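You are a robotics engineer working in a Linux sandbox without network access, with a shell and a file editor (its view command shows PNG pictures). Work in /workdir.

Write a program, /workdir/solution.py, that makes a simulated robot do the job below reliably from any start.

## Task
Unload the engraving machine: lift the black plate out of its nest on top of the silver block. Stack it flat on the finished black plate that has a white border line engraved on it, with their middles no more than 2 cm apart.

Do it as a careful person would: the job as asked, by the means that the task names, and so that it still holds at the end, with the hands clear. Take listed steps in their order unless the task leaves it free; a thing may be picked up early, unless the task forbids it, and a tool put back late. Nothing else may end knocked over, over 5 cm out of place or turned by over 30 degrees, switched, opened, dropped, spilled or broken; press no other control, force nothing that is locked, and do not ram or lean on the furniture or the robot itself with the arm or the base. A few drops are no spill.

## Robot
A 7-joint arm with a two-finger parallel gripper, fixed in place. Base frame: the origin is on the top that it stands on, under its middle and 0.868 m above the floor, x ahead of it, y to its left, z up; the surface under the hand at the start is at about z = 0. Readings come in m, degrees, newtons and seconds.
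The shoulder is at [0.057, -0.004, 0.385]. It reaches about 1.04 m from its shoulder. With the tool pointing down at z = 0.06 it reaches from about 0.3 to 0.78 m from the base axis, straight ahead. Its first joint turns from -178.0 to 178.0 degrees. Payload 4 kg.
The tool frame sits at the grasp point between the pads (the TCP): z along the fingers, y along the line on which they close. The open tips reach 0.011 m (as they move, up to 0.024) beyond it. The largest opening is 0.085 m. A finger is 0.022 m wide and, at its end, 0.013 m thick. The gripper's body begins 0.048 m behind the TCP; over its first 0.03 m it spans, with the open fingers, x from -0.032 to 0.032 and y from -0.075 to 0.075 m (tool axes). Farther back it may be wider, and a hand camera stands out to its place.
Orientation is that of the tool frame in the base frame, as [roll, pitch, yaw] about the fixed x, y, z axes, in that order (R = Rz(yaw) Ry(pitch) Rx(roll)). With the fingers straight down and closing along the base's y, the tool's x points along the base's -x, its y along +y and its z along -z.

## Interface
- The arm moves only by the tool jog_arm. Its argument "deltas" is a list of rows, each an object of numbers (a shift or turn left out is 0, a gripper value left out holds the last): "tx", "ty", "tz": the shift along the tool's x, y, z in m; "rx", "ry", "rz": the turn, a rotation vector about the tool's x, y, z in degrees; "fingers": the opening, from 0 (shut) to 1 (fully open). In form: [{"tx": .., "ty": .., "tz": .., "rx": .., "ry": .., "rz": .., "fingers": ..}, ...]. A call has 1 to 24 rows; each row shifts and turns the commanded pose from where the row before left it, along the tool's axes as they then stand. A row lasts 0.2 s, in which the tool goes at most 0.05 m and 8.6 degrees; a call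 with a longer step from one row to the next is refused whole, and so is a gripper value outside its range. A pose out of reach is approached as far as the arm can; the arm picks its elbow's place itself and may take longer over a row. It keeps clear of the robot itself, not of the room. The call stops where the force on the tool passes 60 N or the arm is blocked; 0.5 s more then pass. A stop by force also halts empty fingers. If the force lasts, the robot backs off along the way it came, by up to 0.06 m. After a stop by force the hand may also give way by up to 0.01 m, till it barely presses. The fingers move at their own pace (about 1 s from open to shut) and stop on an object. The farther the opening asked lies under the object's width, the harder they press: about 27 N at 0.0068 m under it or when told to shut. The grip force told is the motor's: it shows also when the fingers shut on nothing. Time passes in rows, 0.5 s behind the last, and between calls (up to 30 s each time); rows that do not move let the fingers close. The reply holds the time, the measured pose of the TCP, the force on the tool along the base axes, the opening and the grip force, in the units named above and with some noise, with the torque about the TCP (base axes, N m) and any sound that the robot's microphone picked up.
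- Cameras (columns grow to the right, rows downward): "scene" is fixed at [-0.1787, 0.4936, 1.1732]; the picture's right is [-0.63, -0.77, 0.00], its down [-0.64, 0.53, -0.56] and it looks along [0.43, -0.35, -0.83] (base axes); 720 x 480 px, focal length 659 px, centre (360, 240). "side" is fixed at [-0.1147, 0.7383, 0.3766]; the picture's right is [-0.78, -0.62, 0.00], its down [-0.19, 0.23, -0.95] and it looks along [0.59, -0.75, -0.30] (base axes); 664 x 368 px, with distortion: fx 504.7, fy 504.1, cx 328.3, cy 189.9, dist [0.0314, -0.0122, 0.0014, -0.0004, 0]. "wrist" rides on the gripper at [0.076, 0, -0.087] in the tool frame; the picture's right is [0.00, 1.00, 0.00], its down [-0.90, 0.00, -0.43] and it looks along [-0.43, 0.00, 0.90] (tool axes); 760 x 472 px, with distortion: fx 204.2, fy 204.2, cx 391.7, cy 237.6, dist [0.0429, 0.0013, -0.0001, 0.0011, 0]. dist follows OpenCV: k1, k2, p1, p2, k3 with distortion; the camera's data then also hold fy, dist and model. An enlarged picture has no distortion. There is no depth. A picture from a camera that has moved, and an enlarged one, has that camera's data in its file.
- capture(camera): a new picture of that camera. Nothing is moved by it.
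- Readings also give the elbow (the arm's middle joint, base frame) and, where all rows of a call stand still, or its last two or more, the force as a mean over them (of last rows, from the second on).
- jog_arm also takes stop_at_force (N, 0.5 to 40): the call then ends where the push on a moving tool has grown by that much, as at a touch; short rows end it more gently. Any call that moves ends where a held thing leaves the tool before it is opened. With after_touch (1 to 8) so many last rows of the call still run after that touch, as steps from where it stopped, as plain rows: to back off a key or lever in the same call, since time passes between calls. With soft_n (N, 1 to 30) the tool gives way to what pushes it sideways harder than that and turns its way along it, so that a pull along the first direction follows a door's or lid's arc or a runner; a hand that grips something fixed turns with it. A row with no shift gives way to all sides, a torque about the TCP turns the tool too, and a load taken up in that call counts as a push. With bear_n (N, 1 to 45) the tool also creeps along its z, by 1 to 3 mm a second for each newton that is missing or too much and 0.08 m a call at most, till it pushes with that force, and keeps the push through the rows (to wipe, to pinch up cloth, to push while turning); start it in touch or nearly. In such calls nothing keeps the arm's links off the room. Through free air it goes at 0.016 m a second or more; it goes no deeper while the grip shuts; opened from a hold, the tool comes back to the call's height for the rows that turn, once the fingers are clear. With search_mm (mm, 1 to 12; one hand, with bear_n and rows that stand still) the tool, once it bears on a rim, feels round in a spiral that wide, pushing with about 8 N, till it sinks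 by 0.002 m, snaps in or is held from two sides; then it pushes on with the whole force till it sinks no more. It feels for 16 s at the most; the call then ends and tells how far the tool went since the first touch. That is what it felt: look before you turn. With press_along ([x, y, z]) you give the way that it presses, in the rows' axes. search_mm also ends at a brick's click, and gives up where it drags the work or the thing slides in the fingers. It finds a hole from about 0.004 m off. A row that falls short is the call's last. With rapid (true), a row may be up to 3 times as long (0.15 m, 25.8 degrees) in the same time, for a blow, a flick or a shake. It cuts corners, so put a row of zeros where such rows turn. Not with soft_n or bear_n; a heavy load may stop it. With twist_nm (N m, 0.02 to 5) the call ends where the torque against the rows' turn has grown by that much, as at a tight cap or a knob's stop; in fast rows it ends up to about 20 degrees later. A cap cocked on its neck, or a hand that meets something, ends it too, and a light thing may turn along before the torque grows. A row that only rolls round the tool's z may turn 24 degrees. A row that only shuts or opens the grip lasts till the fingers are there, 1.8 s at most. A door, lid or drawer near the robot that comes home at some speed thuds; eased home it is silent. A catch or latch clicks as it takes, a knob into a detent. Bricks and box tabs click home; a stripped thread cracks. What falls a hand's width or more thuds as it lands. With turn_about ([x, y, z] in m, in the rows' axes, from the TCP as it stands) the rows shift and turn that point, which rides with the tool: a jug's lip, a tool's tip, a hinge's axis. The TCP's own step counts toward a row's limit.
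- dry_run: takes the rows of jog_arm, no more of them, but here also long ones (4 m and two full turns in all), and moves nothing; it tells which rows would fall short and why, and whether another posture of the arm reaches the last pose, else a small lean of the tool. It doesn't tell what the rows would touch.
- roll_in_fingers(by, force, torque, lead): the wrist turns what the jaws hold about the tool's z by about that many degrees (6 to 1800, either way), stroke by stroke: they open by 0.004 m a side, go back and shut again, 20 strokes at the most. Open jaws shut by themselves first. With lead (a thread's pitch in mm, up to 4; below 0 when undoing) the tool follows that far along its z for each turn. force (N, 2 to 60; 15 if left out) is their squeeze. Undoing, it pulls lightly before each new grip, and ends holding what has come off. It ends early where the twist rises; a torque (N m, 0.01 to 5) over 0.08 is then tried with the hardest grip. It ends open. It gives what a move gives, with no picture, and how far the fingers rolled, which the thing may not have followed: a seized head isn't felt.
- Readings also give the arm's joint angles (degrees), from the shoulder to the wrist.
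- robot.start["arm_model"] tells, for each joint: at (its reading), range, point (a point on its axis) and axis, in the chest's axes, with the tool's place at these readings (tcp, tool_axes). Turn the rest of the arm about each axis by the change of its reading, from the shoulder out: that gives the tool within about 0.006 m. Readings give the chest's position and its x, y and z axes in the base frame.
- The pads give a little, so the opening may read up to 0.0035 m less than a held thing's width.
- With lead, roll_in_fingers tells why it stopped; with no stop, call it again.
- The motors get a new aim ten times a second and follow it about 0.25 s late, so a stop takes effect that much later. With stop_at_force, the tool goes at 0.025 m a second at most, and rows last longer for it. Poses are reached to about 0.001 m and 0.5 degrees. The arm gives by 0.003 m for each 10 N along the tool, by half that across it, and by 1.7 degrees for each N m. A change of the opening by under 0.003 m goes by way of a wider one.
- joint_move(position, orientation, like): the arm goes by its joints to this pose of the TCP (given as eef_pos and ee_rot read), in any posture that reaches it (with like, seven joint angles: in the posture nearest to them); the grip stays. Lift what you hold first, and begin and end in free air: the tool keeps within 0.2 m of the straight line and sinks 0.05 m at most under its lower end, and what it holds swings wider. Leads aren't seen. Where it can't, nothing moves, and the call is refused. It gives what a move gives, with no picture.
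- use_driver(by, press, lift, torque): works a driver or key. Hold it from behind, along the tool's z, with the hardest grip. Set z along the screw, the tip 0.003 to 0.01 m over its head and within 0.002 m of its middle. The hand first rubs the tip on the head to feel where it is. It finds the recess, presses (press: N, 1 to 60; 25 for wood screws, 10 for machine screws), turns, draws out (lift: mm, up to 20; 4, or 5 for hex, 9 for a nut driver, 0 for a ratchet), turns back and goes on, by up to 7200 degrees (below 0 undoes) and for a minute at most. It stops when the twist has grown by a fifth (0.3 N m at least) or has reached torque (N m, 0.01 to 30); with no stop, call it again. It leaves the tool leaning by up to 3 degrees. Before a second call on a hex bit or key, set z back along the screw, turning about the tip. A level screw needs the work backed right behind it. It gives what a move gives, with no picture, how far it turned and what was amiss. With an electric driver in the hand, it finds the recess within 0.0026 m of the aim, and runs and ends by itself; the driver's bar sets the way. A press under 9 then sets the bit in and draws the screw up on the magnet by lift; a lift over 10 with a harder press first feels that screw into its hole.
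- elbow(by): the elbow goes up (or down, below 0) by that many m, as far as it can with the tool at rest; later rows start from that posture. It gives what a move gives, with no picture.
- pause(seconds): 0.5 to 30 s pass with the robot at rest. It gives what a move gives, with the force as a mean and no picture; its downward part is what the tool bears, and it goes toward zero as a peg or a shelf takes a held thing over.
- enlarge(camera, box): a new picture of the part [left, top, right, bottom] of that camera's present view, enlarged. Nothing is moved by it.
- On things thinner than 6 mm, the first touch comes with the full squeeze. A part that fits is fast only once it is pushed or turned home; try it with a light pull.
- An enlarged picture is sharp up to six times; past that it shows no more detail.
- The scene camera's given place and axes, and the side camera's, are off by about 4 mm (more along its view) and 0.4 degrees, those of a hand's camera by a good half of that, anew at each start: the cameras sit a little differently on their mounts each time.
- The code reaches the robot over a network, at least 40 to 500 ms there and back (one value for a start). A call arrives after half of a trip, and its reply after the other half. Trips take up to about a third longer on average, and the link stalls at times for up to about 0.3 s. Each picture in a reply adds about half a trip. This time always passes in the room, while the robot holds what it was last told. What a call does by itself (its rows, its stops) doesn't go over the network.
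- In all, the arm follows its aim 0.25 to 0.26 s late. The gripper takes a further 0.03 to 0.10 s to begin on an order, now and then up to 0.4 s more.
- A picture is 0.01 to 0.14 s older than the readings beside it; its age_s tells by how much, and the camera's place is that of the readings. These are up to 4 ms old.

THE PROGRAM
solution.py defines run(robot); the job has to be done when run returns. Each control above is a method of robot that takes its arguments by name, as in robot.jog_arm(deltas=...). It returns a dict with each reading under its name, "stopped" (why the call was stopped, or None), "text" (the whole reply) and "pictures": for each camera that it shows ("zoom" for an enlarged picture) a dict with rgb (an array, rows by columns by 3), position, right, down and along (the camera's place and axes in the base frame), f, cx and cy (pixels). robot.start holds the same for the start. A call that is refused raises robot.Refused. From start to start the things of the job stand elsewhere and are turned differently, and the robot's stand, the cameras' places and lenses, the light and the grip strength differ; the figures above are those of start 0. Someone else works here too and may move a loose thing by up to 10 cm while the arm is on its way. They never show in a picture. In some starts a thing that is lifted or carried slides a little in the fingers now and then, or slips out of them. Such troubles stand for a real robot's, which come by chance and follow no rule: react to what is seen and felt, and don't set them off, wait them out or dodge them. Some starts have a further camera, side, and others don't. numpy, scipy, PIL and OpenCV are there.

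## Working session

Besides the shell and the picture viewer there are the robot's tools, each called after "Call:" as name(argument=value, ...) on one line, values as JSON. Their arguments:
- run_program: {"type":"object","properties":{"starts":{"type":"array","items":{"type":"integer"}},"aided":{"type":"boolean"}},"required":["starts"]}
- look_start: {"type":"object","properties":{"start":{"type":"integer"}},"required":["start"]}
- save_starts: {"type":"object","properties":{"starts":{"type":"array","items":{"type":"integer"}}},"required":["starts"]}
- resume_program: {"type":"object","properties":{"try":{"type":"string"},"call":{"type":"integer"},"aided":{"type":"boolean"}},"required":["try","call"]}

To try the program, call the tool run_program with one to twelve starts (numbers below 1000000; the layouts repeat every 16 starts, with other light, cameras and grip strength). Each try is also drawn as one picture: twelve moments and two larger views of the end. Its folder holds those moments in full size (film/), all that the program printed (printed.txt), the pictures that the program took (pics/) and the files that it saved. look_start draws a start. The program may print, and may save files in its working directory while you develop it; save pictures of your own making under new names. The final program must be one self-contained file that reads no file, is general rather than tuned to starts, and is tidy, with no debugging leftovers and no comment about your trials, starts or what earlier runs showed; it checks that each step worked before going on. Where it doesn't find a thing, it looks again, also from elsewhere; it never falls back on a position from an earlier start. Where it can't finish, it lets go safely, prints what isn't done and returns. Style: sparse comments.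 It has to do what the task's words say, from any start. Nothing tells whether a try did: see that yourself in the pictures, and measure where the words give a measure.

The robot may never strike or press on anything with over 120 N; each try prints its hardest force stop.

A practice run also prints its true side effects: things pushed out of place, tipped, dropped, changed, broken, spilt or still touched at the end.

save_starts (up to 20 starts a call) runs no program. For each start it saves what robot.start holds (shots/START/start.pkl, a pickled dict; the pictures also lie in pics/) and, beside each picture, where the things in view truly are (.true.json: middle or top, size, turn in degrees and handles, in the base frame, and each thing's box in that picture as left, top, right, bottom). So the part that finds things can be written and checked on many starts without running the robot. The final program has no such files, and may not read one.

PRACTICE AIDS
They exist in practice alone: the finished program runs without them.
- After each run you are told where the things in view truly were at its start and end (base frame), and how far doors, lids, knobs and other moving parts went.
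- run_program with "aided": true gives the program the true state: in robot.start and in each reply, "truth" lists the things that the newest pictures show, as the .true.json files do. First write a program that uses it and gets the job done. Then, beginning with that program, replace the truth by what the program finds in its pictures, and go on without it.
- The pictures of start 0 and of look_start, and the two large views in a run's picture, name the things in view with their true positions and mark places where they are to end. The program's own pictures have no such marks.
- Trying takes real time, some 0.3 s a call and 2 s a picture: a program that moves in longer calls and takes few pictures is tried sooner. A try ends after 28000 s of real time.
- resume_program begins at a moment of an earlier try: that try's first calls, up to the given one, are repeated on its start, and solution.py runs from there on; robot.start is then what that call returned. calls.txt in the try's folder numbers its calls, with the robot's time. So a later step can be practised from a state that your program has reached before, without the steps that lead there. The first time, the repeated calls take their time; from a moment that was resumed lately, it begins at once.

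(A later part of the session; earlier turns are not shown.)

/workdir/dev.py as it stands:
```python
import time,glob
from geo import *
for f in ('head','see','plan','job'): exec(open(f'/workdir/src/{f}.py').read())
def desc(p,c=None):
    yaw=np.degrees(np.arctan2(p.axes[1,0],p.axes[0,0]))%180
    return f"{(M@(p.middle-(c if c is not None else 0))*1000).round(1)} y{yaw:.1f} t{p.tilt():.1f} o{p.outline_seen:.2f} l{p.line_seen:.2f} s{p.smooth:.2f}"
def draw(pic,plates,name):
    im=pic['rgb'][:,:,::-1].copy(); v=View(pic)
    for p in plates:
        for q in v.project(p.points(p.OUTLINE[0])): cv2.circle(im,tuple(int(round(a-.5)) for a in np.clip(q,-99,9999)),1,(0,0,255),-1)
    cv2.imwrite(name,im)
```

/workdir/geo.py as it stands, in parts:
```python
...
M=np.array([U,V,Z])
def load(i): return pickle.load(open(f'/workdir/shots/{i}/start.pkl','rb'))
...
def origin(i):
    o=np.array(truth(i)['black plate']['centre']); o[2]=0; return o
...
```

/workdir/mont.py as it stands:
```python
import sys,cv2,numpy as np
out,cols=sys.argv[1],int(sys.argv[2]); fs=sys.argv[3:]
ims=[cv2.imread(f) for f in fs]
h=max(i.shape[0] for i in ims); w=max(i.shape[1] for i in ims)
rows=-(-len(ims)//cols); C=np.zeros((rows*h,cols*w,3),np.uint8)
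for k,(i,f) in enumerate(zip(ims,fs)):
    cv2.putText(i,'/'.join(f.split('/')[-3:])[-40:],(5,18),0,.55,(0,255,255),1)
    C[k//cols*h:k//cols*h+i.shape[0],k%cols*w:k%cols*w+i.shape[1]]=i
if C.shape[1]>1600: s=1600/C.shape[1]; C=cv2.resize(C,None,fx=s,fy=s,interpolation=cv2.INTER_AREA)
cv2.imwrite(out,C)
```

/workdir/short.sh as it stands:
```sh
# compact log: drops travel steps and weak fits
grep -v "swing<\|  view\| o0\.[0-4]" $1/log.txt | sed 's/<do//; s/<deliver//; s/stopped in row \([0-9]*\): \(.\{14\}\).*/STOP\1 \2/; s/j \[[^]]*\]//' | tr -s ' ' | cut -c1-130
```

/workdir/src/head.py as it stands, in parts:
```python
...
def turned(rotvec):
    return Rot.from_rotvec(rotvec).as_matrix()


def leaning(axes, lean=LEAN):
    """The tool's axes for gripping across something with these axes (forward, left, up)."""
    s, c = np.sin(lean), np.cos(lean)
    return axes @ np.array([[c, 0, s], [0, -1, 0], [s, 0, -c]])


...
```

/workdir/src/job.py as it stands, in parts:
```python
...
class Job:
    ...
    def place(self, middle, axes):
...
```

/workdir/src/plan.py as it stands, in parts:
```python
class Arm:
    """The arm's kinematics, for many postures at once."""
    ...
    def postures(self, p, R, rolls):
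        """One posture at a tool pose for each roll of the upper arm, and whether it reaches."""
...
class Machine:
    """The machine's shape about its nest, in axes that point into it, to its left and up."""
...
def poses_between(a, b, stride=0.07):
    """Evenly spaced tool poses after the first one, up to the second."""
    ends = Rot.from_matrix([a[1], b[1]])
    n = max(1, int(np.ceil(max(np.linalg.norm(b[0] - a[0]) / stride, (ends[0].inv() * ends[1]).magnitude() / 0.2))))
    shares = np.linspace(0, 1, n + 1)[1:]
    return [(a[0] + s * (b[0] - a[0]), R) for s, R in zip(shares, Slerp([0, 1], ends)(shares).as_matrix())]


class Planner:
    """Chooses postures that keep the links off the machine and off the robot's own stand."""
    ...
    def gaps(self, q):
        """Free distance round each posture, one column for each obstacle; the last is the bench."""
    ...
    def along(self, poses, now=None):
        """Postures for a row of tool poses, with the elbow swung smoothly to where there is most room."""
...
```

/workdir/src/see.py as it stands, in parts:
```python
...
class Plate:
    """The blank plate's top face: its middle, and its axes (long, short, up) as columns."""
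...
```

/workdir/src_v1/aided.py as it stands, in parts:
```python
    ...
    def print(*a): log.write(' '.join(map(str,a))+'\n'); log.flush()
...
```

Call:
run_program(starts=[2,3,4,5,6,7,8,9,10,11], aided=true)

```text
start 2: the program ran to its end; ended at 124 s after 120 calls; force stops 0; side effects: plate tipped; picture: runs/019_start2/film.png
truly, at the start (base frame, m): black plate middle [0.826, 0.018, 0.053], turned -135.0 degrees; engraved plate middle [0.338, 0.31, 0.008], turned -135.0 degrees; program dial middle [0.4, -0.471, 0.205], turned to 0.0 degrees (shut 0.0, open -120.0); start button middle [0.412, -0.468, 0.1], slid to -0.0 (shut 0.0, open 0.004); feed dial middle [0.333, -0.538, 0.205], turned to -60.0 degrees (shut 0.0, open -120.0); hold button middle [0.373, -0.507, 0.1], slid to -0.0 (shut 0.0, open 0.004); buffer tray middle [0.331, -0.291, 0.007], turned -135.0 degrees; reset button middle [0.334, -0.546, 0.1], slid to -0.0 (shut 0.0, open 0.004); vacuum switch middle [0.266, -0.605, 0.205], turned to 0.0 degrees (shut 0.0, open -60.0); engraving bit middle [0.202, -0.448, 0.032], turned -135.0 degrees; home button middle [0.295, -0.585, 0.1], slid to -0.0 (shut 0.0, open 0.004); infeed tray middle [0.246, -0.107, 0.007], turned -135.0 degrees; engraving bit middle [0.18, -0.471, 0.032], turned -135.0 degrees; reject tray middle [0.246, -0.525, 0.01], turned -135.0 degrees; engraving bit middle [0.157, -0.494, 0.032], turned -135.0 degrees; bit block middle [0.168, -0.482, 0.012], turned -135.0 degrees
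truly, at the end (base frame, m): black plate middle [0.757, 0.094, -0.009], turned -135.0 degrees; engraved plate middle [0.338, 0.31, 0.008], turned -135.0 degrees; outfeed tray middle [0.338, 0.31, 0.007], turned -135.0 degrees
truly, parts that move: program dial turns from 0 (shut) to -120 (open) degrees: 0 at the start, 0 to 0 on the way, 0 at the end; start button slides from 0 (shut) to 4 (open) mm: -0 at the start, -0 to -0 on the way, -0 at the end; feed dial turns from 0 (shut) to -120 (open) degrees: -60 at the start, -60 to -60 on the way, -60 at the end; hold button slides from 0 (shut) to 4 (open) mm: -0 at the start, -0 to -0 on the way, -0 at the end; reset button slides from 0 (shut) to 4 (open) mm: -0 at the start, -0 to -0 on the way, -0 at the end; vacuum switch turns from 0 (shut) to -60 (open) degrees: 0 at the start, 0 to 0 on the way, 0 at the end; home button slides from 0 (shut) to 4 (open) mm: -0 at the start, -0 to -0 on the way, -0 at the end; main switch turns from 0 (shut) to -90 (open) degrees: -90 at the start, -90 to -90 on the way, -90 at the end
case m -0.062 0.0 0.079
Trying again: the plate slipped in the fingers
Not done: the plate is not stacked on the finished plate, because the blank plate is not to be seen anywhere within reach.

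start 3: the program ran to its end; ended at 143 s after 117 calls; force stops 0; side effects: plate was dropped, not set down; picture: runs/019_start3/film.png
truly, at the start (base frame, m): black plate middle [0.79, -0.017, 0.053], turned -135.0 degrees; engraved plate middle [0.242, 0.252, 0.008], turned -135.0 degrees; pendant handwheel middle [0.602, 0.578, 0.197], turned to -0.0 degrees (shut 0.0, open 360.0); handwheel pendant middle [0.595, 0.582, 0.154], turned -139.0 degrees; outfeed tray middle [0.242, 0.252, 0.007], turned -135.0 degrees; step knob middle [0.561, 0.629, 0.133], turned to -0.0 degrees (shut 0.0, open -90.0); pendant cord middle [0.779, 0.583, 0.197]
truly, at the end (base frame, m): black plate middle [0.508, 0.007, -0.254], turned -45.0 degrees; engraved plate middle [0.242, 0.252, 0.008], turned -135.0 degrees; outfeed tray middle [0.242, 0.252, 0.007], turned -135.0 degrees
truly, parts that move: pendant handwheel turns from 0 (shut) to 360 (open) degrees: -0 at the start, -0 to -0 on the way, -0 at the end; step knob turns from 0 (shut) to -90 (open) degrees: -0 at the start, -0 to -0 on the way, -0 at the end; machine table slides from 0 (shut) to 228 (open) mm: 0 at the start, 0 to 0 on the way, 0 at the end; spindle nose turns from 0 (shut) to 360 (open) degrees: 0 at the start, 0 to 0 on the way, 0 at the end; spindle head slides from 0 (shut) to 60 (open) mm: -0 at the start, -0 to -0 on the way, -0 at the end
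case m -0.075 0.0 0.079
Trying again: the plate slipped in the fingers
Not done: the plate is not stacked on the finished plate, because the blank plate is not to be seen anywhere within reach.

start 4: the program ran to its end; ended at 512 s after 553 calls; force stops 0; side effects: plate was dropped, not set down; picture: runs/019_start4/film.png
truly, at the start (base frame, m): black plate middle [0.79, -0.017, 0.053], turned -135.0 degrees; engraved plate middle [0.304, 0.276, 0.008], turned -135.0 degrees; outfeed tray middle [0.304, 0.276, 0.007], turned -135.0 degrees; handwheel pendant middle [0.595, 0.582, 0.154], turned -139.0 degrees; axis knob middle [0.583, 0.61, 0.162], turned to -0.0 degrees (shut 0.0, open -135.0); step knob middle [0.561, 0.629, 0.133], turned to -0.0 degrees (shut 0.0, open -90.0)
truly, at the end (base frame, m): black plate middle [0.671, 0.004, -0.022], turned 135.0 degrees; engraved plate middle [0.304, 0.276, 0.008], turned -135.0 degrees; machine table middle [0.822, -0.052, -0.067], slid to 0.0 (shut 0.0, open 0.228); outfeed tray middle [0.304, 0.276, 0.007], turned -135.0 degrees; infeed tray middle [0.212, -0.141, 0.007], turned -135.0 degrees
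truly, parts that move: axis knob turns from 0 (shut) to -135 (open) degrees: -0 at the start, -0 to -0 on the way, -0 at the end; step knob turns from 0 (shut) to -90 (open) degrees: -0 at the start, -0 to -0 on the way, -0 at the end; machine table slides from 0 (shut) to 228 (open) mm: 0 at the start, 0 to 0 on the way, 0 at the end; spindle nose turns from 0 (shut) to 360 (open) degrees: 0 at the start, 0 to 0 on the way, 0 at the end; spindle head slides from 0 (shut) to 60 (open) mm: -0 at the start, -0 to -0 on the way, -0 at the end
case m -0.088 0.0 0.079
Trying again: the plate slipped in the fingers
Trying again: the arm has no room to get there
Trying again: the arm has no room to get there
Trying again: the arm has no room to get there
Trying again: the arm has no room to get there
Trying again: the arm has no room to get there
Trying again: the arm has no room to get there
Trying again: the arm has no room to get there
Trying again: the arm has no room to get there
Trying again: the arm has no room to get there
Not done: the plate is not stacked on the finished plate, because too many steps went wrong.

start 5: the program ran to its end; ended at 115 s after 117 calls; force stops 0; side effects: plate tipped; plate was dropped, not set down; picture: runs/019_start5/film.png
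truly, at the start (base frame, m): black plate middle [0.79, -0.017, 0.053], turned -135.0 degrees; engraved plate middle [0.245, 0.25, 0.008], turned -135.0 degrees; outfeed tray middle [0.245, 0.25, 0.007], turned -135.0 degrees; infeed tray middle [0.153, -0.167, 0.007], turned -135.0 degrees
truly, at the end (base frame, m): black plate middle [0.7, 0.238, -0.254], turned 125.0 degrees; engraved plate middle [0.245, 0.25, 0.008], turned -135.0 degrees; outfeed tray middle [0.245, 0.25, 0.007], turned -135.0 degrees
truly, parts that move: pendant handwheel turns from 0 (shut) to 360 (open) degrees: -0 at the start, -0 to -0 on the way, -0 at the end; axis knob turns from 0 (shut) to -135 (open) degrees: -0 at the start, -0 to -0 on the way, -0 at the end; step knob turns from 0 (shut) to -90 (open) degrees: -0 at the start, -0 to -0 on the way, -0 at the end; machine table slides from 0 (shut) to 228 (open) mm: 0 at the start, 0 to 0 on the way, 0 at the end; spindle nose turns from 0 (shut) to 360 (open) degrees: 0 at the start, 0 to 0 on the way, 0 at the end; spindle head slides from 0 (shut) to 60 (open) mm: -0 at the start, -0 to -0 on the way, -0 at the end
case m -0.105 0.0 0.079
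Trying again: the plate slipped in the fingers
Not done: the plate is not stacked on the finished plate, because the blank plate is not to be seen anywhere within reach.

start 6: the program ran to its end; ended at 138 s after 119 calls; force stops 0; side effects: plate tipped; plate was dropped, not set down; picture: runs/019_start6/film.png
truly, at the start (base frame, m): black plate middle [0.826, 0.018, 0.053], turned -135.0 degrees; engraved plate middle [0.321, 0.245, 0.008], turned -135.0 degrees; outfeed tray middle [0.321, 0.245, 0.007], turned -135.0 degrees; pendant handwheel middle [0.637, 0.613, 0.197], turned to -0.0 degrees (shut 0.0, open 360.0); handwheel pendant middle [0.631, 0.617, 0.154], turned -139.0 degrees; axis knob middle [0.619, 0.646, 0.162], turned to -0.0 degrees (shut 0.0, open -135.0); step knob middle [0.596, 0.665, 0.133], turned to -0.0 degrees (shut 0.0, open -90.0)
truly, at the end (base frame, m): black plate middle [0.709, 0.22, -0.254], turned -73.0 degrees; engraved plate middle [0.321, 0.245, 0.008], turned -135.0 degrees; outfeed tray middle [0.321, 0.245, 0.007], turned -135.0 degrees
truly, parts that move: pendant handwheel turns from 0 (shut) to 360 (open) degrees: -0 at the start, -0 to -0 on the way, -0 at the end; axis knob turns from 0 (shut) to -135 (open) degrees: -0 at the start, -0 to -0 on the way, -0 at the end; step knob turns from 0 (shut) to -90 (open) degrees: -0 at the start, -0 to -0 on the way, -0 at the end; machine table slides from 0 (shut) to 228 (open) mm: 0 at the start, 0 to 0 on the way, 0 at the end; spindle head slides from 0 (shut) to 60 (open) mm: -0 at the start, -0 to -0 on the way, -0 at the end; spindle nose turns from 0 (shut) to 360 (open) degrees: 0 at the start, 0 to 0 on the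 way, 0 at the end
case m -0.295 0.0 0.079
Trying again: the plate slipped in the fingers
Not done: the plate is not stacked on the finished plate, because the blank plate is not to be seen anywhere within reach.

start 7: the program ran to its end; ended at 124 s after 92 calls; force stops 0; side effects: none; picture: runs/019_start7/film.png
truly, at the start (base frame, m): black plate middle [0.861, 0.054, 0.053], turned -135.0 degrees; engraved plate middle [0.297, 0.339, 0.008], turned -135.0 degrees; outfeed tray middle [0.297, 0.339, 0.007], turned -135.0 degrees
truly, at the end (base frame, m): black plate middle [0.297, 0.341, 0.015], turned -135.0 degrees; engraved plate middle [0.297, 0.339, 0.008], turned -135.0 degrees; outfeed tray middle [0.297, 0.339, 0.007], turned -135.0 degrees
truly, parts that move: pendant handwheel turns from 0 (shut) to 360 (open) degrees: -0 at the start, -0 to -0 on the way, -0 at the end; axis knob turns from 0 (shut) to -135 (open) degrees: -0 at the start, -0 to -0 on the way, -0 at the end; step knob turns from 0 (shut) to -90 (open) degrees: -0 at the start, -0 to -0 on the way, -0 at the end; machine table slides from 0 (shut) to 228 (open) mm: 0 at the start, 0 to 0 on the way, 0 at the end; spindle nose turns from 0 (shut) to 360 (open) degrees: 0 at the start, 0 to 0 on the way, 0 at the end; spindle head slides from 0 (shut) to 60 (open) mm: -0 at the start, -0 to -0 on the way, -0 at the end
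case m -0.34 0.0 0.079
Trying again: the plate slipped in the fingers
Done: the plate lies on the finished plate.

start 8: the program ran to its end; ended at 350 s after 273 calls; force stops 0; side effects: done tray was pushed out of place; done tray is still touched; picture: runs/019_start8/film.png
truly, at the start (base frame, m): black plate middle [0.861, 0.124, 0.053], turned -135.0 degrees; engraved plate middle [0.355, 0.397, 0.008], turned -135.0 degrees; infeed tray middle [0.263, -0.02, 0.007], turned -135.0 degrees; outfeed tray middle [0.355, 0.397, 0.007], turned -135.0 degrees
truly, at the end (base frame, m): black plate middle [0.353, 0.396, 0.007], turned -135.0 degrees; engraved plate middle [0.298, 0.347, 0.007], turned -135.0 degrees; outfeed tray middle [0.298, 0.347, 0.007], turned -135.0 degrees; infeed tray middle [0.263, -0.02, 0.007], turned -135.0 degrees
truly, parts that move: pendant handwheel turns from 0 (shut) to 360 (open) degrees: -0 at the start, -0 to -0 on the way, -0 at the end; axis knob turns from 0 (shut) to -135 (open) degrees: -0 at the start, -0 to -0 on the way, -0 at the end; step knob turns from 0 (shut) to -90 (open) degrees: -0 at the start, -0 to -0 on the way, -0 at the end; machine table slides from 0 (shut) to 228 (open) mm: 0 at the start, 0 to 0 on the way, 0 at the end; spindle head slides from 0 (shut) to 60 (open) mm: -0 at the start, -0 to -0 on the way, -0 at the end; spindle nose turns from 0 (shut) to 360 (open) degrees: 0 at the start, 0 to 0 on the way, 0 at the end
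case t 0.0 0.07 0.065
Trying again: the plate slipped in the fingers
Trying again: the fingers did not close on the plate
Trying again: the fingers did not close on the plate
Trying again: the fingers did not close on the plate
Trying again: the fingers did not close on the plate
Trying again: the fingers did not close on the plate
Trying again: the fingers did not close on the plate
Trying again: the fingers did not close on the plate
Trying again: the fingers did not close on the plate
Trying again: the fingers did not close on the plate
Not done: the plate is not stacked on the finished plate, because too many steps went wrong.

start 9: the program ran to its end; ended at 122 s after 99 calls; force stops 0; side effects: none; picture: runs/019_start9/film.png
truly, at the start (base frame, m): black plate middle [0.861, 0.054, 0.053], turned -135.0 degrees; engraved plate middle [0.358, 0.33, 0.008], turned -135.0 degrees; program dial middle [0.436, -0.436, 0.205], turned to 0.0 degrees (shut 0.0, open -120.0); start button middle [0.447, -0.433, 0.1], slid to -0.0 (shut 0.0, open 0.004); buffer tray middle [0.351, -0.271, 0.007], turned -135.0 degrees; feed dial middle [0.369, -0.503, 0.205], turned to -60.0 degrees (shut 0.0, open -120.0); hold button middle [0.408, -0.472, 0.1], slid to -0.0 (shut 0.0, open 0.004); infeed tray middle [0.267, -0.087, 0.007], turned -135.0 degrees; reset button middle [0.369, -0.511, 0.1], slid to -0.0 (shut 0.0, open 0.004); vacuum switch middle [0.302, -0.57, 0.205], turned to 0.0 degrees (shut 0.0, open -60.0); engraving bit middle [0.223, -0.428, 0.032], turned -135.0 degrees; home button middle [0.33, -0.55, 0.1], slid to -0.0 (shut 0.0, open 0.004); engraving bit middle [0.2, -0.45, 0.032], turned -135.0 degrees
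truly, at the end (base frame, m): black plate middle [0.358, 0.328, 0.015], turned -135.0 degrees; engraved plate middle [0.358, 0.33, 0.008], turned -135.0 degrees; outfeed tray middle [0.358, 0.33, 0.007], turned -135.0 degrees
truly, parts that move: program dial turns from 0 (shut) to -120 (open) degrees: 0 at the start, 0 to 0 on the way, 0 at the end; start button slides from 0 (shut) to 4 (open) mm: -0 at the start, -0 to -0 on the way, -0 at the end; feed dial turns from 0 (shut) to -120 (open) degrees: -60 at the start, -60 to -60 on the way, -60 at the end; hold button slides from 0 (shut) to 4 (open) mm: -0 at the start, -0 to -0 on the way, -0 at the end; reset button slides from 0 (shut) to 4 (open) mm: -0 at the start, -0 to -0 on the way, -0 at the end; vacuum switch turns from 0 (shut) to -60 (open) degrees: 0 at the start, 0 to 0 on the way, 0 at the end; home button slides from 0 (shut) to 4 (open) mm: -0 at the start, -0 to -0 on the way, -0 at the end; pendant handwheel turns from 0 (shut) to 360 (open) degrees: -0 at the start, -0 to -0 on the way, -0 at the end
case t 0.0 0.035 0.06
Trying again: the plate slipped in the fingers
Done: the plate lies on the finished plate.

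start 10: the program ran to its end; ended at 148 s after 129 calls; force stops 0; side effects: none; picture: runs/019_start10/film.png
truly, at the start (base frame, m): black plate middle [0.79, -0.017, 0.053], turned -135.0 degrees; engraved plate middle [0.235, 0.26, 0.008], turned -135.0 degrees; outfeed tray middle [0.235, 0.26, 0.007], turned -135.0 degrees; pendant handwheel middle [0.602, 0.578, 0.197], turned to -0.0 degrees (shut 0.0, open 360.0); handwheel pendant middle [0.595, 0.582, 0.154], turned -139.0 degrees; axis knob middle [0.584, 0.61, 0.162], turned to -0.0 degrees (shut 0.0, open -135.0); step knob middle [0.561, 0.629, 0.133], turned to -0.0 degrees (shut 0.0, open -90.0)
truly, at the end (base frame, m): black plate middle [0.234, 0.26, 0.015], turned -135.0 degrees; engraved plate middle [0.235, 0.26, 0.008], turned -135.0 degrees; outfeed tray middle [0.235, 0.26, 0.007], turned -135.0 degrees
truly, parts that move: pendant handwheel turns from 0 (shut) to 360 (open) degrees: -0 at the start, -0 to -0 on the way, -0 at the end; axis knob turns from 0 (shut) to -135 (open) degrees: -0 at the start, -0 to -0 on the way, -0 at the end; step knob turns from 0 (shut) to -90 (open) degrees: -0 at the start, -0 to -0 on the way, -0 at the end; machine table slides from 0 (shut) to 228 (open) mm: 0 at the start, 0 to 0 on the way, 0 at the end; spindle head slides from 0 (shut) to 60 (open) mm: -0 at the start, -0 to -0 on the way, -0 at the end; spindle nose turns from 0 (shut) to 360 (open) degrees: 0 at the start, 0 to 0 on the way, 0 at the end
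case t -0.045 0.115 0.062
Trying again: the plate slipped in the fingers
Done: the plate lies on the finished plate.

start 11: the program ran to its end; ended at 146 s after 111 calls; force stops 0; side effects: none; picture: runs/019_start11/film.png
truly, at the start (base frame, m): black plate middle [0.79, -0.017, 0.053], turned -135.0 degrees; engraved plate middle [0.306, 0.278, 0.008], turned -135.0 degrees; outfeed tray middle [0.306, 0.278, 0.007], turned -135.0 degrees; pendant handwheel middle [0.602, 0.578, 0.197], turned to -0.0 degrees (shut 0.0, open 360.0); handwheel pendant middle [0.595, 0.582, 0.154], turned -139.0 degrees; axis knob middle [0.583, 0.61, 0.162], turned to -0.0 degrees (shut 0.0, open -135.0); step knob middle [0.561, 0.629, 0.133], turned to -0.0 degrees (shut 0.0, open -90.0)
truly, at the end (base frame, m): black plate middle [0.796, 0.02, 0.052], turned -132.0 degrees; engraved plate middle [0.306, 0.278, 0.008], turned -135.0 degrees; machine table middle [0.822, -0.052, -0.067], slid to 0.0 (shut 0.0, open 0.228); spindle nose middle [1.037, -0.016, 0.074], turned to 0.0 degrees (shut 0.0, open 360.0)
truly, parts that move: pendant handwheel turns from 0 (shut) to 360 (open) degrees: -0 at the start, -0 to -0 on the way, -0 at the end; axis knob turns from 0 (shut) to -135 (open) degrees: -0 at the start, -0 to -0 on the way, -0 at the end; step knob turns from 0 (shut) to -90 (open) degrees: -0 at the start, -0 to -0 on the way, -0 at the end; machine table slides from 0 (shut) to 228 (open) mm: 0 at the start, 0 to 0 on the way, 0 at the end; spindle nose turns from 0 (shut) to 360 (open) degrees: 0 at the start, 0 to 0 on the way, 0 at the end; spindle head slides from 0 (shut) to 60 (open) mm: -0 at the start, -0 to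 -0 on the way, -0 at the end
case m -0.02 0.022 0.079
Trying again: the plate slipped in the fingers
Trying again: the arm has no room to get there
Trying again: the arm has no room to get there
Trying again: the arm has no room to get there
Trying again: the arm has no room to get there
Trying again: the arm has no room to get there
Trying again: the arm has no room to get there
Trying again: the arm has no room to get there
Trying again: the arm has no room to get there
Trying again: the arm has no room to get there
Not done: the plate is not stacked on the finished plate, because too many steps went wrong.
```

```bash
cd /workdir; grep -A200 "fingers<find_blank" runs/019_start11/log.txt | sed -n '/touch<lift/,$p' | grep -v " view\| o0\.[0-5]" | sed 's/<do//; s/stopped in row \([0-9]*\): \(.\{14\}\).*/STOP\1 \2/' | tr -s ' ' | cut -c1-125 | head -60
```

```text
59.5 touch<lift<pick [-4.6 -2.8 78.1] j [ 74 -65 33 -28] gap67@0 F [ 0.9 -0.1 -1.6] w 0.0598 35.1 
 TRUE black plate [-0. -2.8 72. ] -135.0 0
 gripped [ 0.2 -4.6 78.1] y135.0 t0.3 o0.61 l0.03 s0.92 guess [ 1.1 -2.8 75.3]
61.9 jog<_lv<deliver [-18.7 19.9 78.8] j [ 78 -64 37 -33] gap76@0 F [ 0. -0.1 -1.4] w 0.0598 35.0 
 TRUE black plate [-13.4 20.5 72. ] -135.0 0
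64.1 _lv<deliver [-19. 20. 78.5] j [ 78 -64 37 -33] gap76@0 F [-0.5 0.1 0.5] w 0.0477 0.1 
 TRUE black plate [-17. 29.7 52. ] -132.0 34
67.0 fingers<find_blank [-19. 20. 78.5] j [ 78 -64 37 -33] gap76@0 F [-1. -1.1 0. ] w 0.0853 0.2 
 TRUE black plate [-18.4 29.7 52. ] -132.0 34
68.7 jog<travel<face [-18.7 20.6 120. ] j [ 78 -62 39 -31] gap42@0 F [-0.4 -0.4 -1.1] w 0.0853 0.1 
 TRUE black plate [-19.8 29.7 52. ] -132.0 34
70.1 swing<travel<face [-71.8 9.2 119.5] j [ 77 -62 36 -30] gap52@0 F [ 0.1 -0.4 -0.1] w 0.0853 0.1 
 TRUE black plate [-20.5 30.4 52. ] -132.0 34
71.3 swing<travel<face [-124.7 -2.7 118.5] j [ 77 -64 36 -30] gap59@0 F [-0.2 0.6 0.5] w 0.0853 0.1 
 TRUE black plate [-21.2 29.7 52. ] -132.0 34
 fit Pla [-21.3 30.1 57.4] y137.9 t34.4 o0.97 l0.00 s1.00
73.8 swing<travel<face [-146.4 30.3 117.4] j [ 79 -58 40 -40] gap63@0 F [-0.4 0.7 0. ] w 0.0853 0.2 
 TRUE black plate [-21.9 30.4 52. ] -132.0 34
 fit Pla [-21.3 29.8 57.1] y138.0 t34.4 o0.98 l0.00 s1.00
76.5 fingers<feel_face<pick [-146.2 30.1 117.5] j [ 79 -58 40 -39] gap62@0 F [-0.1 0.1 0.4] w 0.0129 0.0 
78.5 fingers<find_blank [-146.2 30.1 117.4] j [ 79 -58 40 -39] gap62@0 F [ 0. 0.4 -0.6] w 0.085 0.1 
80.1 swing<travel<face [-123.7 -2.4 118.7] j [ 77 -64 36 -30] gap58@0 F [-0.6 0. 0.3] w 0.085 0.1 
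 fit Pla [-21.6 29.9 57.4] y138.0 t34.4 o0.97 l0.00 s1.00
82.8 swing<travel<face [-147. 29.9 117.7] j [ 78 -58 40 -40] gap62@0 F [-0.7 -1. 0.5] w 0.085 0.1 
 fit Pla [-21.3 29.9 57.2] y138.0 t34.3 o1.00 l0.00 s1.00
85.5 fingers<feel_face<pick [-146.9 29.8 117.6] j [ 78 -58 40 -40] gap62@0 F [ 0.3 -0.6 -0.5] w 0.0127 0.1 
87.6 fingers<find_blank [-146.9 29.8 117.5] j [ 78 -58 40 -40] gap62@0 F [-0.4 -0.8 0.2] w 0.0852 0.0 
89.0 swing<travel<face [-123.9 -2. 119.1] j [ 77 -63 36 -31] gap58@0 F [-0.4 -0.1 0.6] w 0.0852 0.1 
 fit Pla [-21.5 30.2 57.2] y137.9 t34.4 o0.98 l0.00 s1.00
91.8 swing<travel<face [-146.4 30.1 117.2] j [ 79 -58 40 -40] gap62@0 F [ 0.2 -0.1 -1. ] w 0.0852 0.1 
 fit Pla [-21.3 30. 57.3] y138.0 t34.3 o0.99 l0.00 s1.00
94.2 fingers<feel_face<pick [-146.5 30.1 117.3] j [ 79 -58 40 -39] gap62@0 F [ 0.1 -0.1 -0.2] w 0.013 0.0 
96.1 fingers<find_blank [-146.5 30.1 117.3] j [ 79 -58 40 -39] gap63@0 F [-0.7 0.1 -0.4] w 0.0853 0.0 
97.5 swing<travel<face [-124.5 -2. 119.2] j [ 78 -64 36 -30] gap57@0 F [-0.6 -0.7 0.3] w 0.0853 0.1 
 fit Pla [-21.4 30.1 57.5] y137.9 t34.3 o0.99 l0.00 s1.00
100.2 swing<travel<face [-146.7 30.8 117.4] j [ 78 -58 40 -40] gap62@0 F [-0.1 -0.6 0.4] w 0.0853 0.1 
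 fit Pla [-21.2 29.7 57.3] y138.0 t34.4 o0.99 l0.00 s1.00
102.7 fingers<feel_face<pick [-146.5 30.4 117.4] j [ 78 -58 40 -40] gap62@0 F [ 0.2 0.2 -0.5] w 0.0127 0.1 
104.8 fingers<find_blank [-146.5 30.4 117.3] j [ 78 -58 40 -40] gap62@0 F [-0.4 0.5 -0.4] w 0.0854 0.2 
106.2 swing<travel<face [-123.9 -2.1 118.7] j [ 77 -64 36 -31] gap57@0 F [0.5 0.4 0.4] w 0.0854 0.0 
 fit Pla [-21.7 30. 57.4] y137.9 t34.4 o0.98 l0.00 s1.00
108.9 swing<travel<face [-146.5 30.3 117.1] j [ 78 -58 40 -40] gap63@0 F [-0.5 0.4 0.3] w 0.0854 0.0 
 fit Pla [-21.4 29.8 57.3] y138.0 t34.3 o0.99 l0.00 s1.00
111.6 fingers<feel_face<pick [-146.5 30.1 117. ] j [ 78 -58 40 -40] gap62@0 F [ 0.3 0.7 -0.7] w 0.0132 0.0 
113.4 fingers<find_blank [-146.5 30.1 116.9] j [ 78 -58 40 -40] gap62@0 F [-0.1 0.2 -0.3] w 0.0852 0.0 
114.8 swing<travel<face [-123.8 -1.9 118.6] j [ 77 -63 36 -31] gap58@0 F [ 0.3 -0. -0.3] w 0.0852 0.1 
 fit Pla [-21.4 30.2 57.4] y138.0 t34.3 o0.98 l0.00 s1.00
117.4 swing<travel<face [-146.2 30.5 117. ] j [ 78 -58 40 -40] gap62@0 F [-0.1 0.5 -0.1] w 0.0852 0.0 
 fit Pla [-21.4 29.8 57.3] y138.0 t34.3 o0.99 l0.00 s1.00
120.1 fingers<feel_face<pick [-146.1 30.3 117. ] j [ 78 -58 40 -40] gap62@0 F [-0.3 0.8 0. ] w 0.0124 0.0 
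122.1 fingers<find_blank [-146.1 30.3 116.9] j [ 78 -58 40 -40] gap62@0 F [-0.6 -0.2 0.2] w 0.0852 0.0 
123.5 swing<travel<face [-124. -2.7 119.6] j [ 77 -63 36 -31] gap58@0 F [ 0.3 0.6 -0.5] w 0.0852 0.0 
 fit Pla [-21.6 30.3 57.2] y138.0 t34.4 o0.97 l0.00 s1.00
126.0 swing<travel<face [-147. 30.2 117.1] j [ 79 -58 40 -40] gap63@0 F [-0.2 0.5 -0.2] w 0.0852 0.1 
 fit Pla [-21.2 29.8 57.3] y138.0 t34.4 o1.00 l0.00 s1.00
128.7 fingers<feel_face<pick [-147. 30.1 117. ] j [ 79 -58 40 -40] gap63@0 F [-0.4 -0.1 0.4] w 0.0132 0.0 
130.7 fingers<find_blank [-147. 30.1 117. ] j [ 79 -58 40 -40] gap63@0 F [ 0.5 -0.6 0. ] w 0.0854 0.0 
132.2 swing<travel<face [-124. -2.5 118.6] j [ 77 -63 36 -31] gap58@0 F [-0.1 0.1 0.2] w 0.0854 0.0 
 fit Pla [-21.7 30. 57.3] y138.0 t34.4 o0.97 l0.00 s1.00
134.8 swing<travel<face [-146.5 30.1 116.8] j [ 78 -58 40 -40] gap63@0 F [ 0.5 -0.1 0.4] w 0.0854 0.0 
```

```bash
cd /workdir; sh short.sh runs/019_start8 | sed -n '/^[0-9.]* _lv/,$p' | grep -v "fingers<feel\|jog<feel\|fingers<find\| o0\.[0-6]\|jog<travel" | head -34; echo; sh short.sh runs/019_start2 | sed -n '/^[0-9.]* _lv/,$p' | head -24
```

```text
65.9 _lv [-552.4 -91.2 65.2] gap57@10 F [-1.2 -0.1 -0.6] w 0.0476 0.1 
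 TRUE black plate [-547.3 -91.9 8. ] -135.0 0
 fit Pla [-547.5 -92.6 8.6] y134.9 t0.5 o1.00 l0.00 s1.00
 fit Pla [-547.2 -93.5 8.7] y135.0 t0.2 o1.00 l0.00 s1.00
 fit Fin [-580.4 -93.3 63.4] y135.0 t0.3 o0.71 l0.44 s0.92
 fit Fin [-550.7 -166.4 9.6] y135.1 t0.2 o1.00 l1.00 s1.00
88.8 touch<feel_face<pick [-547.3 -93.5 35.3] gap72@1 F [ 0.9 -0.6 0.7] w 0.0126 0.0 STOP15 the force on t
 TRUE black plate [-547.3 -91.9 7. ] -135.0 0
 TRUE black plate [-547.3 -91.9 8. ] -135.0 0
92.8 jog<pick [-547.7 -93.3 27.5] gap69@1 F [ 0.2 0.1 -0.3] w 0.0851 0.0 
93.5 jog<pick [-547. -93.5 25. ] gap67@1 F [-0.4 0.1 -0.4] w 0.0851 0.1 
94.9 fingers<pick [-547.3 -86.3 33.7] gap73@1 F [-0.5 4.3 9.9] w 0.0482 4.2 
 TRUE black plate [-548. -101.1 7. ] -135.0 0
 TRUE engraved plate [-552.3 -173.2 7. ] -135.0 0
 TRUE black plate [-548. -101.1 8. ] -135.0 0
 TRUE engraved plate [-552.3 -173.2 8. ] -135.0 0
 fit Pla [-548. -101.3 8.6] y134.8 t0.4 o1.00 l0.00 s1.00
 fit Pla [-548. -102. 9.] y134.9 t0.2 o1.00 l0.00 s1.00
 fit Fin [-581. -102. 63.2] y134.9 t0.5 o0.71 l0.53 s0.93
 fit Fin [-551.6 -174.9 9.6] y134.9 t0.2 o1.00 l1.00 s1.00
120.2 touch<feel_face<pick [-546.9 -102.6 35.2] gap79@2 F [-0.4 -0.3 -0.3] w 0.0131 0.0 STOP10 the force on t
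 TRUE black plate [-548. -101.1 7. ] -135.0 0
 TRUE black plate [-548. -101.1 8. ] -135.0 0
124.1 jog<pick [-549.1 -103.2 27.6] gap79@1 F [0.2 0.5 0.6] w 0.0852 0.0 
124.9 jog<pick [-547.9 -101.3 25.3] gap77@1 F [ 0.9 0.6 -0.9] w 0.0852 0.1 
126.3 fingers<pick [-548.1 -94.7 34. ] gap83@1 F [-0.9 3.6 10.5] w 0.0483 4.0 
 TRUE black plate [-548. -109.6 7. ] -135.0 0
 TRUE engraved plate [-552.3 -181.7 7. ] -135.0 0
 TRUE black plate [-548. -109.6 8. ] -135.0 0
 TRUE engraved plate [-552.3 -181.7 8. ] -135.0 0
 fit Pla [-548.3 -110.2 8.6] y134.8 t0.4 o0.99 l0.00 s1.00
 fit Pla [-548.2 -111.1 8.7] y134.9 t0.3 o1.00 l0.00 s1.00
 fit Fin [-581.3 -110.9 63.4] y134.9 t0.3 o0.71 l0.39 s0.91
 fit Fin [-551.8 -184. 9.5] y135.0 t0.2 o1.00 l1.00 s1.00

63.2 _lv [-59.8 3.1 78. ] gap86@0 F [ 0.1 0.3 -0.1] w 0.0476 0.2 
 TRUE black plate [-102.5 4.9 -9. ] -135.0 56
65.7 fingers<find_blank [-59.8 3.1 78. ] gap86@0 F [-0.3 -0.1 -0.3] w 0.0853 0.1 
67.1 jog<travel<face [-59.7 2.8 117.7] gap51@0 F [0.3 0.1 0.4] w 0.0853 0.1 
 fit Pla [102.7 1.7 46.6] y48.4 t13.3 o0.54 l0.02 s1.00
 fit Pla [-13. 149.6 68.3] y135.9 t2.0 o0.60 l0.05 s0.94
 fit Fal [-91.9 7.2 -6.9] y141.7 t71.3 o0.62 l0.00 s1.00
 fit Fal [-89.3 6.9 -7.5] y144.3 t74.2 o0.56 l0.00 s1.00
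 fit Pla [-506.9 -134.7 -56.7] y133.5 t12.2 o0.66 l0.00 s1.00
 fit Pla [-575.8 -187.1 61.1] y134.6 t8.2 o0.52 l0.01 s1.00
90.0 jog<travel<face [-662.1 -139.9 116.3] gap55@10 F [ 0.9 0.2 -0.4] w 0.0853 0.1 
 fit Pla [-62.1 146.2 72.5] y135.2 t0.3 o0.62 l0.03 s0.93
 fit Pla [-45.8 10.5 -2.1] y141.6 t8.4 o0.65 l0.00 s1.00
 fit Pla [-476.7 -134.6 -60.9] y134.1 t8.0 o0.73 l0.00 s1.00
 fit Pla [-476.7 -134.1 -60.8] y135.4 t8.0 o0.69 l0.00 s1.00
 fit Pla [-602.2 -185.6 69.1] y134.0 t7.3 o0.52 l0.00 s1.00
 fit Pla [-596.5 -82.3 63. ] y138.1 t6.5 o0.50 l0.03 s1.00
```

```bash
cd /workdir; ls runs/019_start2/pics | tr '\n' ' ' | cut -c1-900
```

```text
000_scene.json 000_scene.png 000_side.json 000_side.png 000_wrist.json 000_wrist.png 001_scene.json 001_scene.png 002_zoom.json 002_zoom.png 003_wrist.json 003_wrist.png 004_zoom.json 004_zoom.png 005_zoom.json 005_zoom.png 006_zoom.json 006_zoom.png 007_zoom.json 007_zoom.png 008_scene.json 008_scene.png 009_zoom.json 009_zoom.png 027_wrist.json 027_wrist.png 028_zoom.json 028_zoom.png 029_wrist.json 029_wrist.png 030_zoom.json 030_zoom.png 045_wrist.json 045_wrist.png 046_zoom.json 046_zoom.png 056_wrist.json 056_wrist.png 057_zoom.json 057_zoom.png 058_zoom.json 058_zoom.png 059_zoom.json 059_zoom.png 060_zoom.json 060_zoom.png 061_wrist.json 061_wrist.png 062_zoom.json 062_zoom.png 063_zoom.json 063_zoom.png 072_wrist.json 072_wrist.png 073_zoom.json 073_zoom.png 074_zoom.json 074_zoom.png 075_zoom.json 075_zoom.png 080_wrist.json 080_wrist.png 081_zoom.json 081_zoom.png 082_zoom.jso
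```

```bash
cd /workdir; python mont.py /tmp/m.png 2 runs/019_start2/pics/061_wrist.png runs/019_start2/pics/062_zoom.png runs/019_start8/pics/$(ls runs/019_start8/pics | grep wrist.png | sed -n 8p) runs/019_start4/pics/$(ls runs/019_start4/pics | grep wrist.png | sed -n 7p); python -c "
import cv2; im=cv2.imread('/tmp/m.png'); print(im.shape); cv2.imwrite('/tmp/m.png',cv2.resize(im,None,fx=1100/im.shape[1],fy=1100/im.shape[1],interpolation=cv2.INTER_AREA))"
```

```text
(946, 1520, 3)
```

View /tmp/m.png

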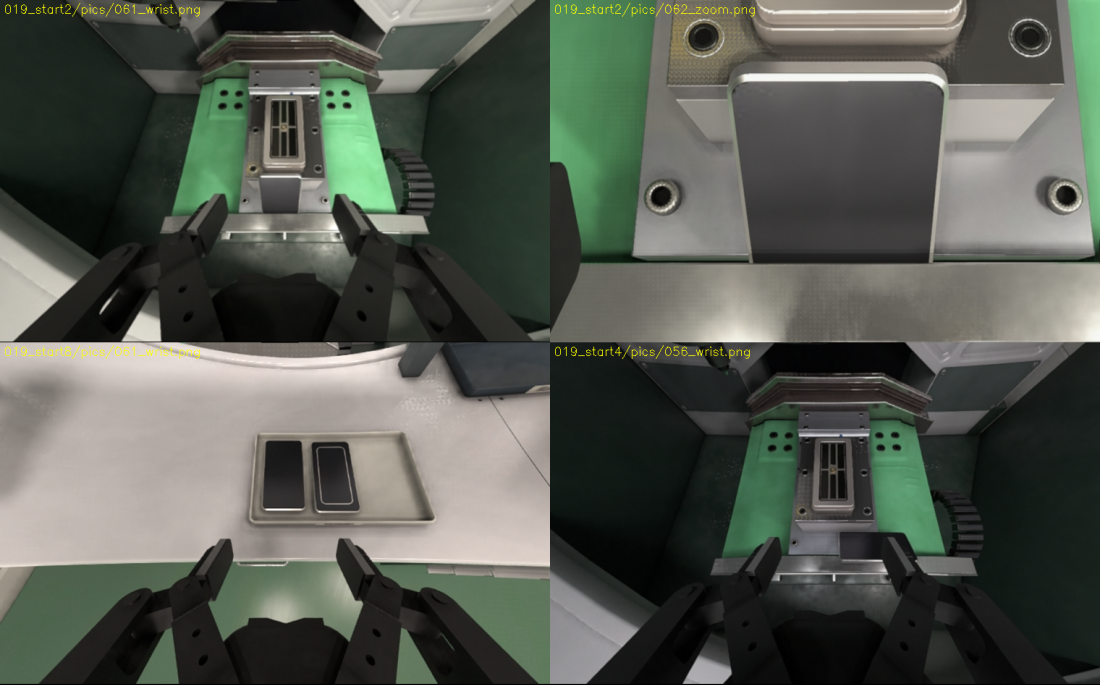

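```bash
cd /workdir; cat > troll2.py <<'E'
from dev import *
for i in (0,1,7,8,11,14):
    s=load(i); arm=Arm(s); m=Machine(Plate(origin(i)+[0,0,.056],M.T)); pl=Planner(arm,m)
    out=[]
    for roll,v in (-34,.03),(34,-.03),(-20,.03),(20,-.03):
      axes=m.axes@turned([np.radians(roll),0,0]); mid=m.place(-.02,v,.057); n=axes[:,2]
      a=(m.place(-.145,v,.117),leaning(m.axes)); q0=pl.along([a])[0]; r=[]
      for lean in 30,45,60:
        R=leaning(axes,np.radians(lean)); b=(mid+.055*n,R)
        q,ok=arm.postures(*b,pl.ROLLS); G=pl.gaps(q)[:,:-1]; g=np.where(ok,G.min(1),-1); k=g.argmax()
        try: pl.along(poses_between(a,b),q0); t='ok'
        except NoRoom: t='NO'
        r.append(f"{t}{g.max()*1000:.0f}#{G[k].argmin()}@{np.degrees(pl.ROLLS[k]):.0f}")
      out.append(' '.join(r))
    print(f"{i:2d} r{np.degrees(pl.inner_roll):.0f}",' | '.join(out))
E
python troll2.py
```

```text
 0 r80 NO-1000#3@-20 NO-1000#0@-20 NO-1000#3@-20 | NO-7#3@70 NO7#3@50 ok40#3@60 | NO-1000#0@-20 NO-1000#3@-20 ok104#4@90 | ok47#3@100 ok47#3@75 ok82#3@60
 1 r80 NO-1000#0@-20 NO-1000#2@-20 ok83#5@55 | NO0#3@75 NO7#3@55 ok42#3@60 | NO-1000#0@-20 ok84#0@115 ok104#4@95 | ok52#3@115 ok50#3@75 ok86#3@65
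 7 r80 NO-1000#3@-20 NO-1000#3@-20 NO-1000#2@-20 | NO-16#3@80 NO4#3@55 ok35#3@60 | NO-1000#3@-20 NO-1000#3@-20 NO-1000#3@-20 | ok32#3@90 ok46#3@115 ok84#3@60
 8 r80 NO-1000#2@-20 NO-1000#2@-20 NO-1000#2@-20 | NO-29#3@80 NO-2#3@55 ok24#3@110 | NO-1000#2@-20 NO-1000#2@-20 NO-1000#2@-20 | ok12#0@80 ok42#3@85 ok76#3@70
11 r80 NO-1000#0@-20 NO-1000#2@-20 ok83#5@55 | NO0#3@75 NO7#3@55 ok42#3@60 | NO-1000#0@-20 ok84#0@115 ok104#4@70 | ok52#3@115 ok50#3@75 ok86#3@65
14 r80 NO-1000#0@-20 ok90#4@90 ok82#5@55 | NO7#3@80 NO7#3@55 ok39#3@55 | ok57#0@115 ok84#0@115 ok104#4@75 | ok51#3@115 ok53#3@75 ok89#3@65
```

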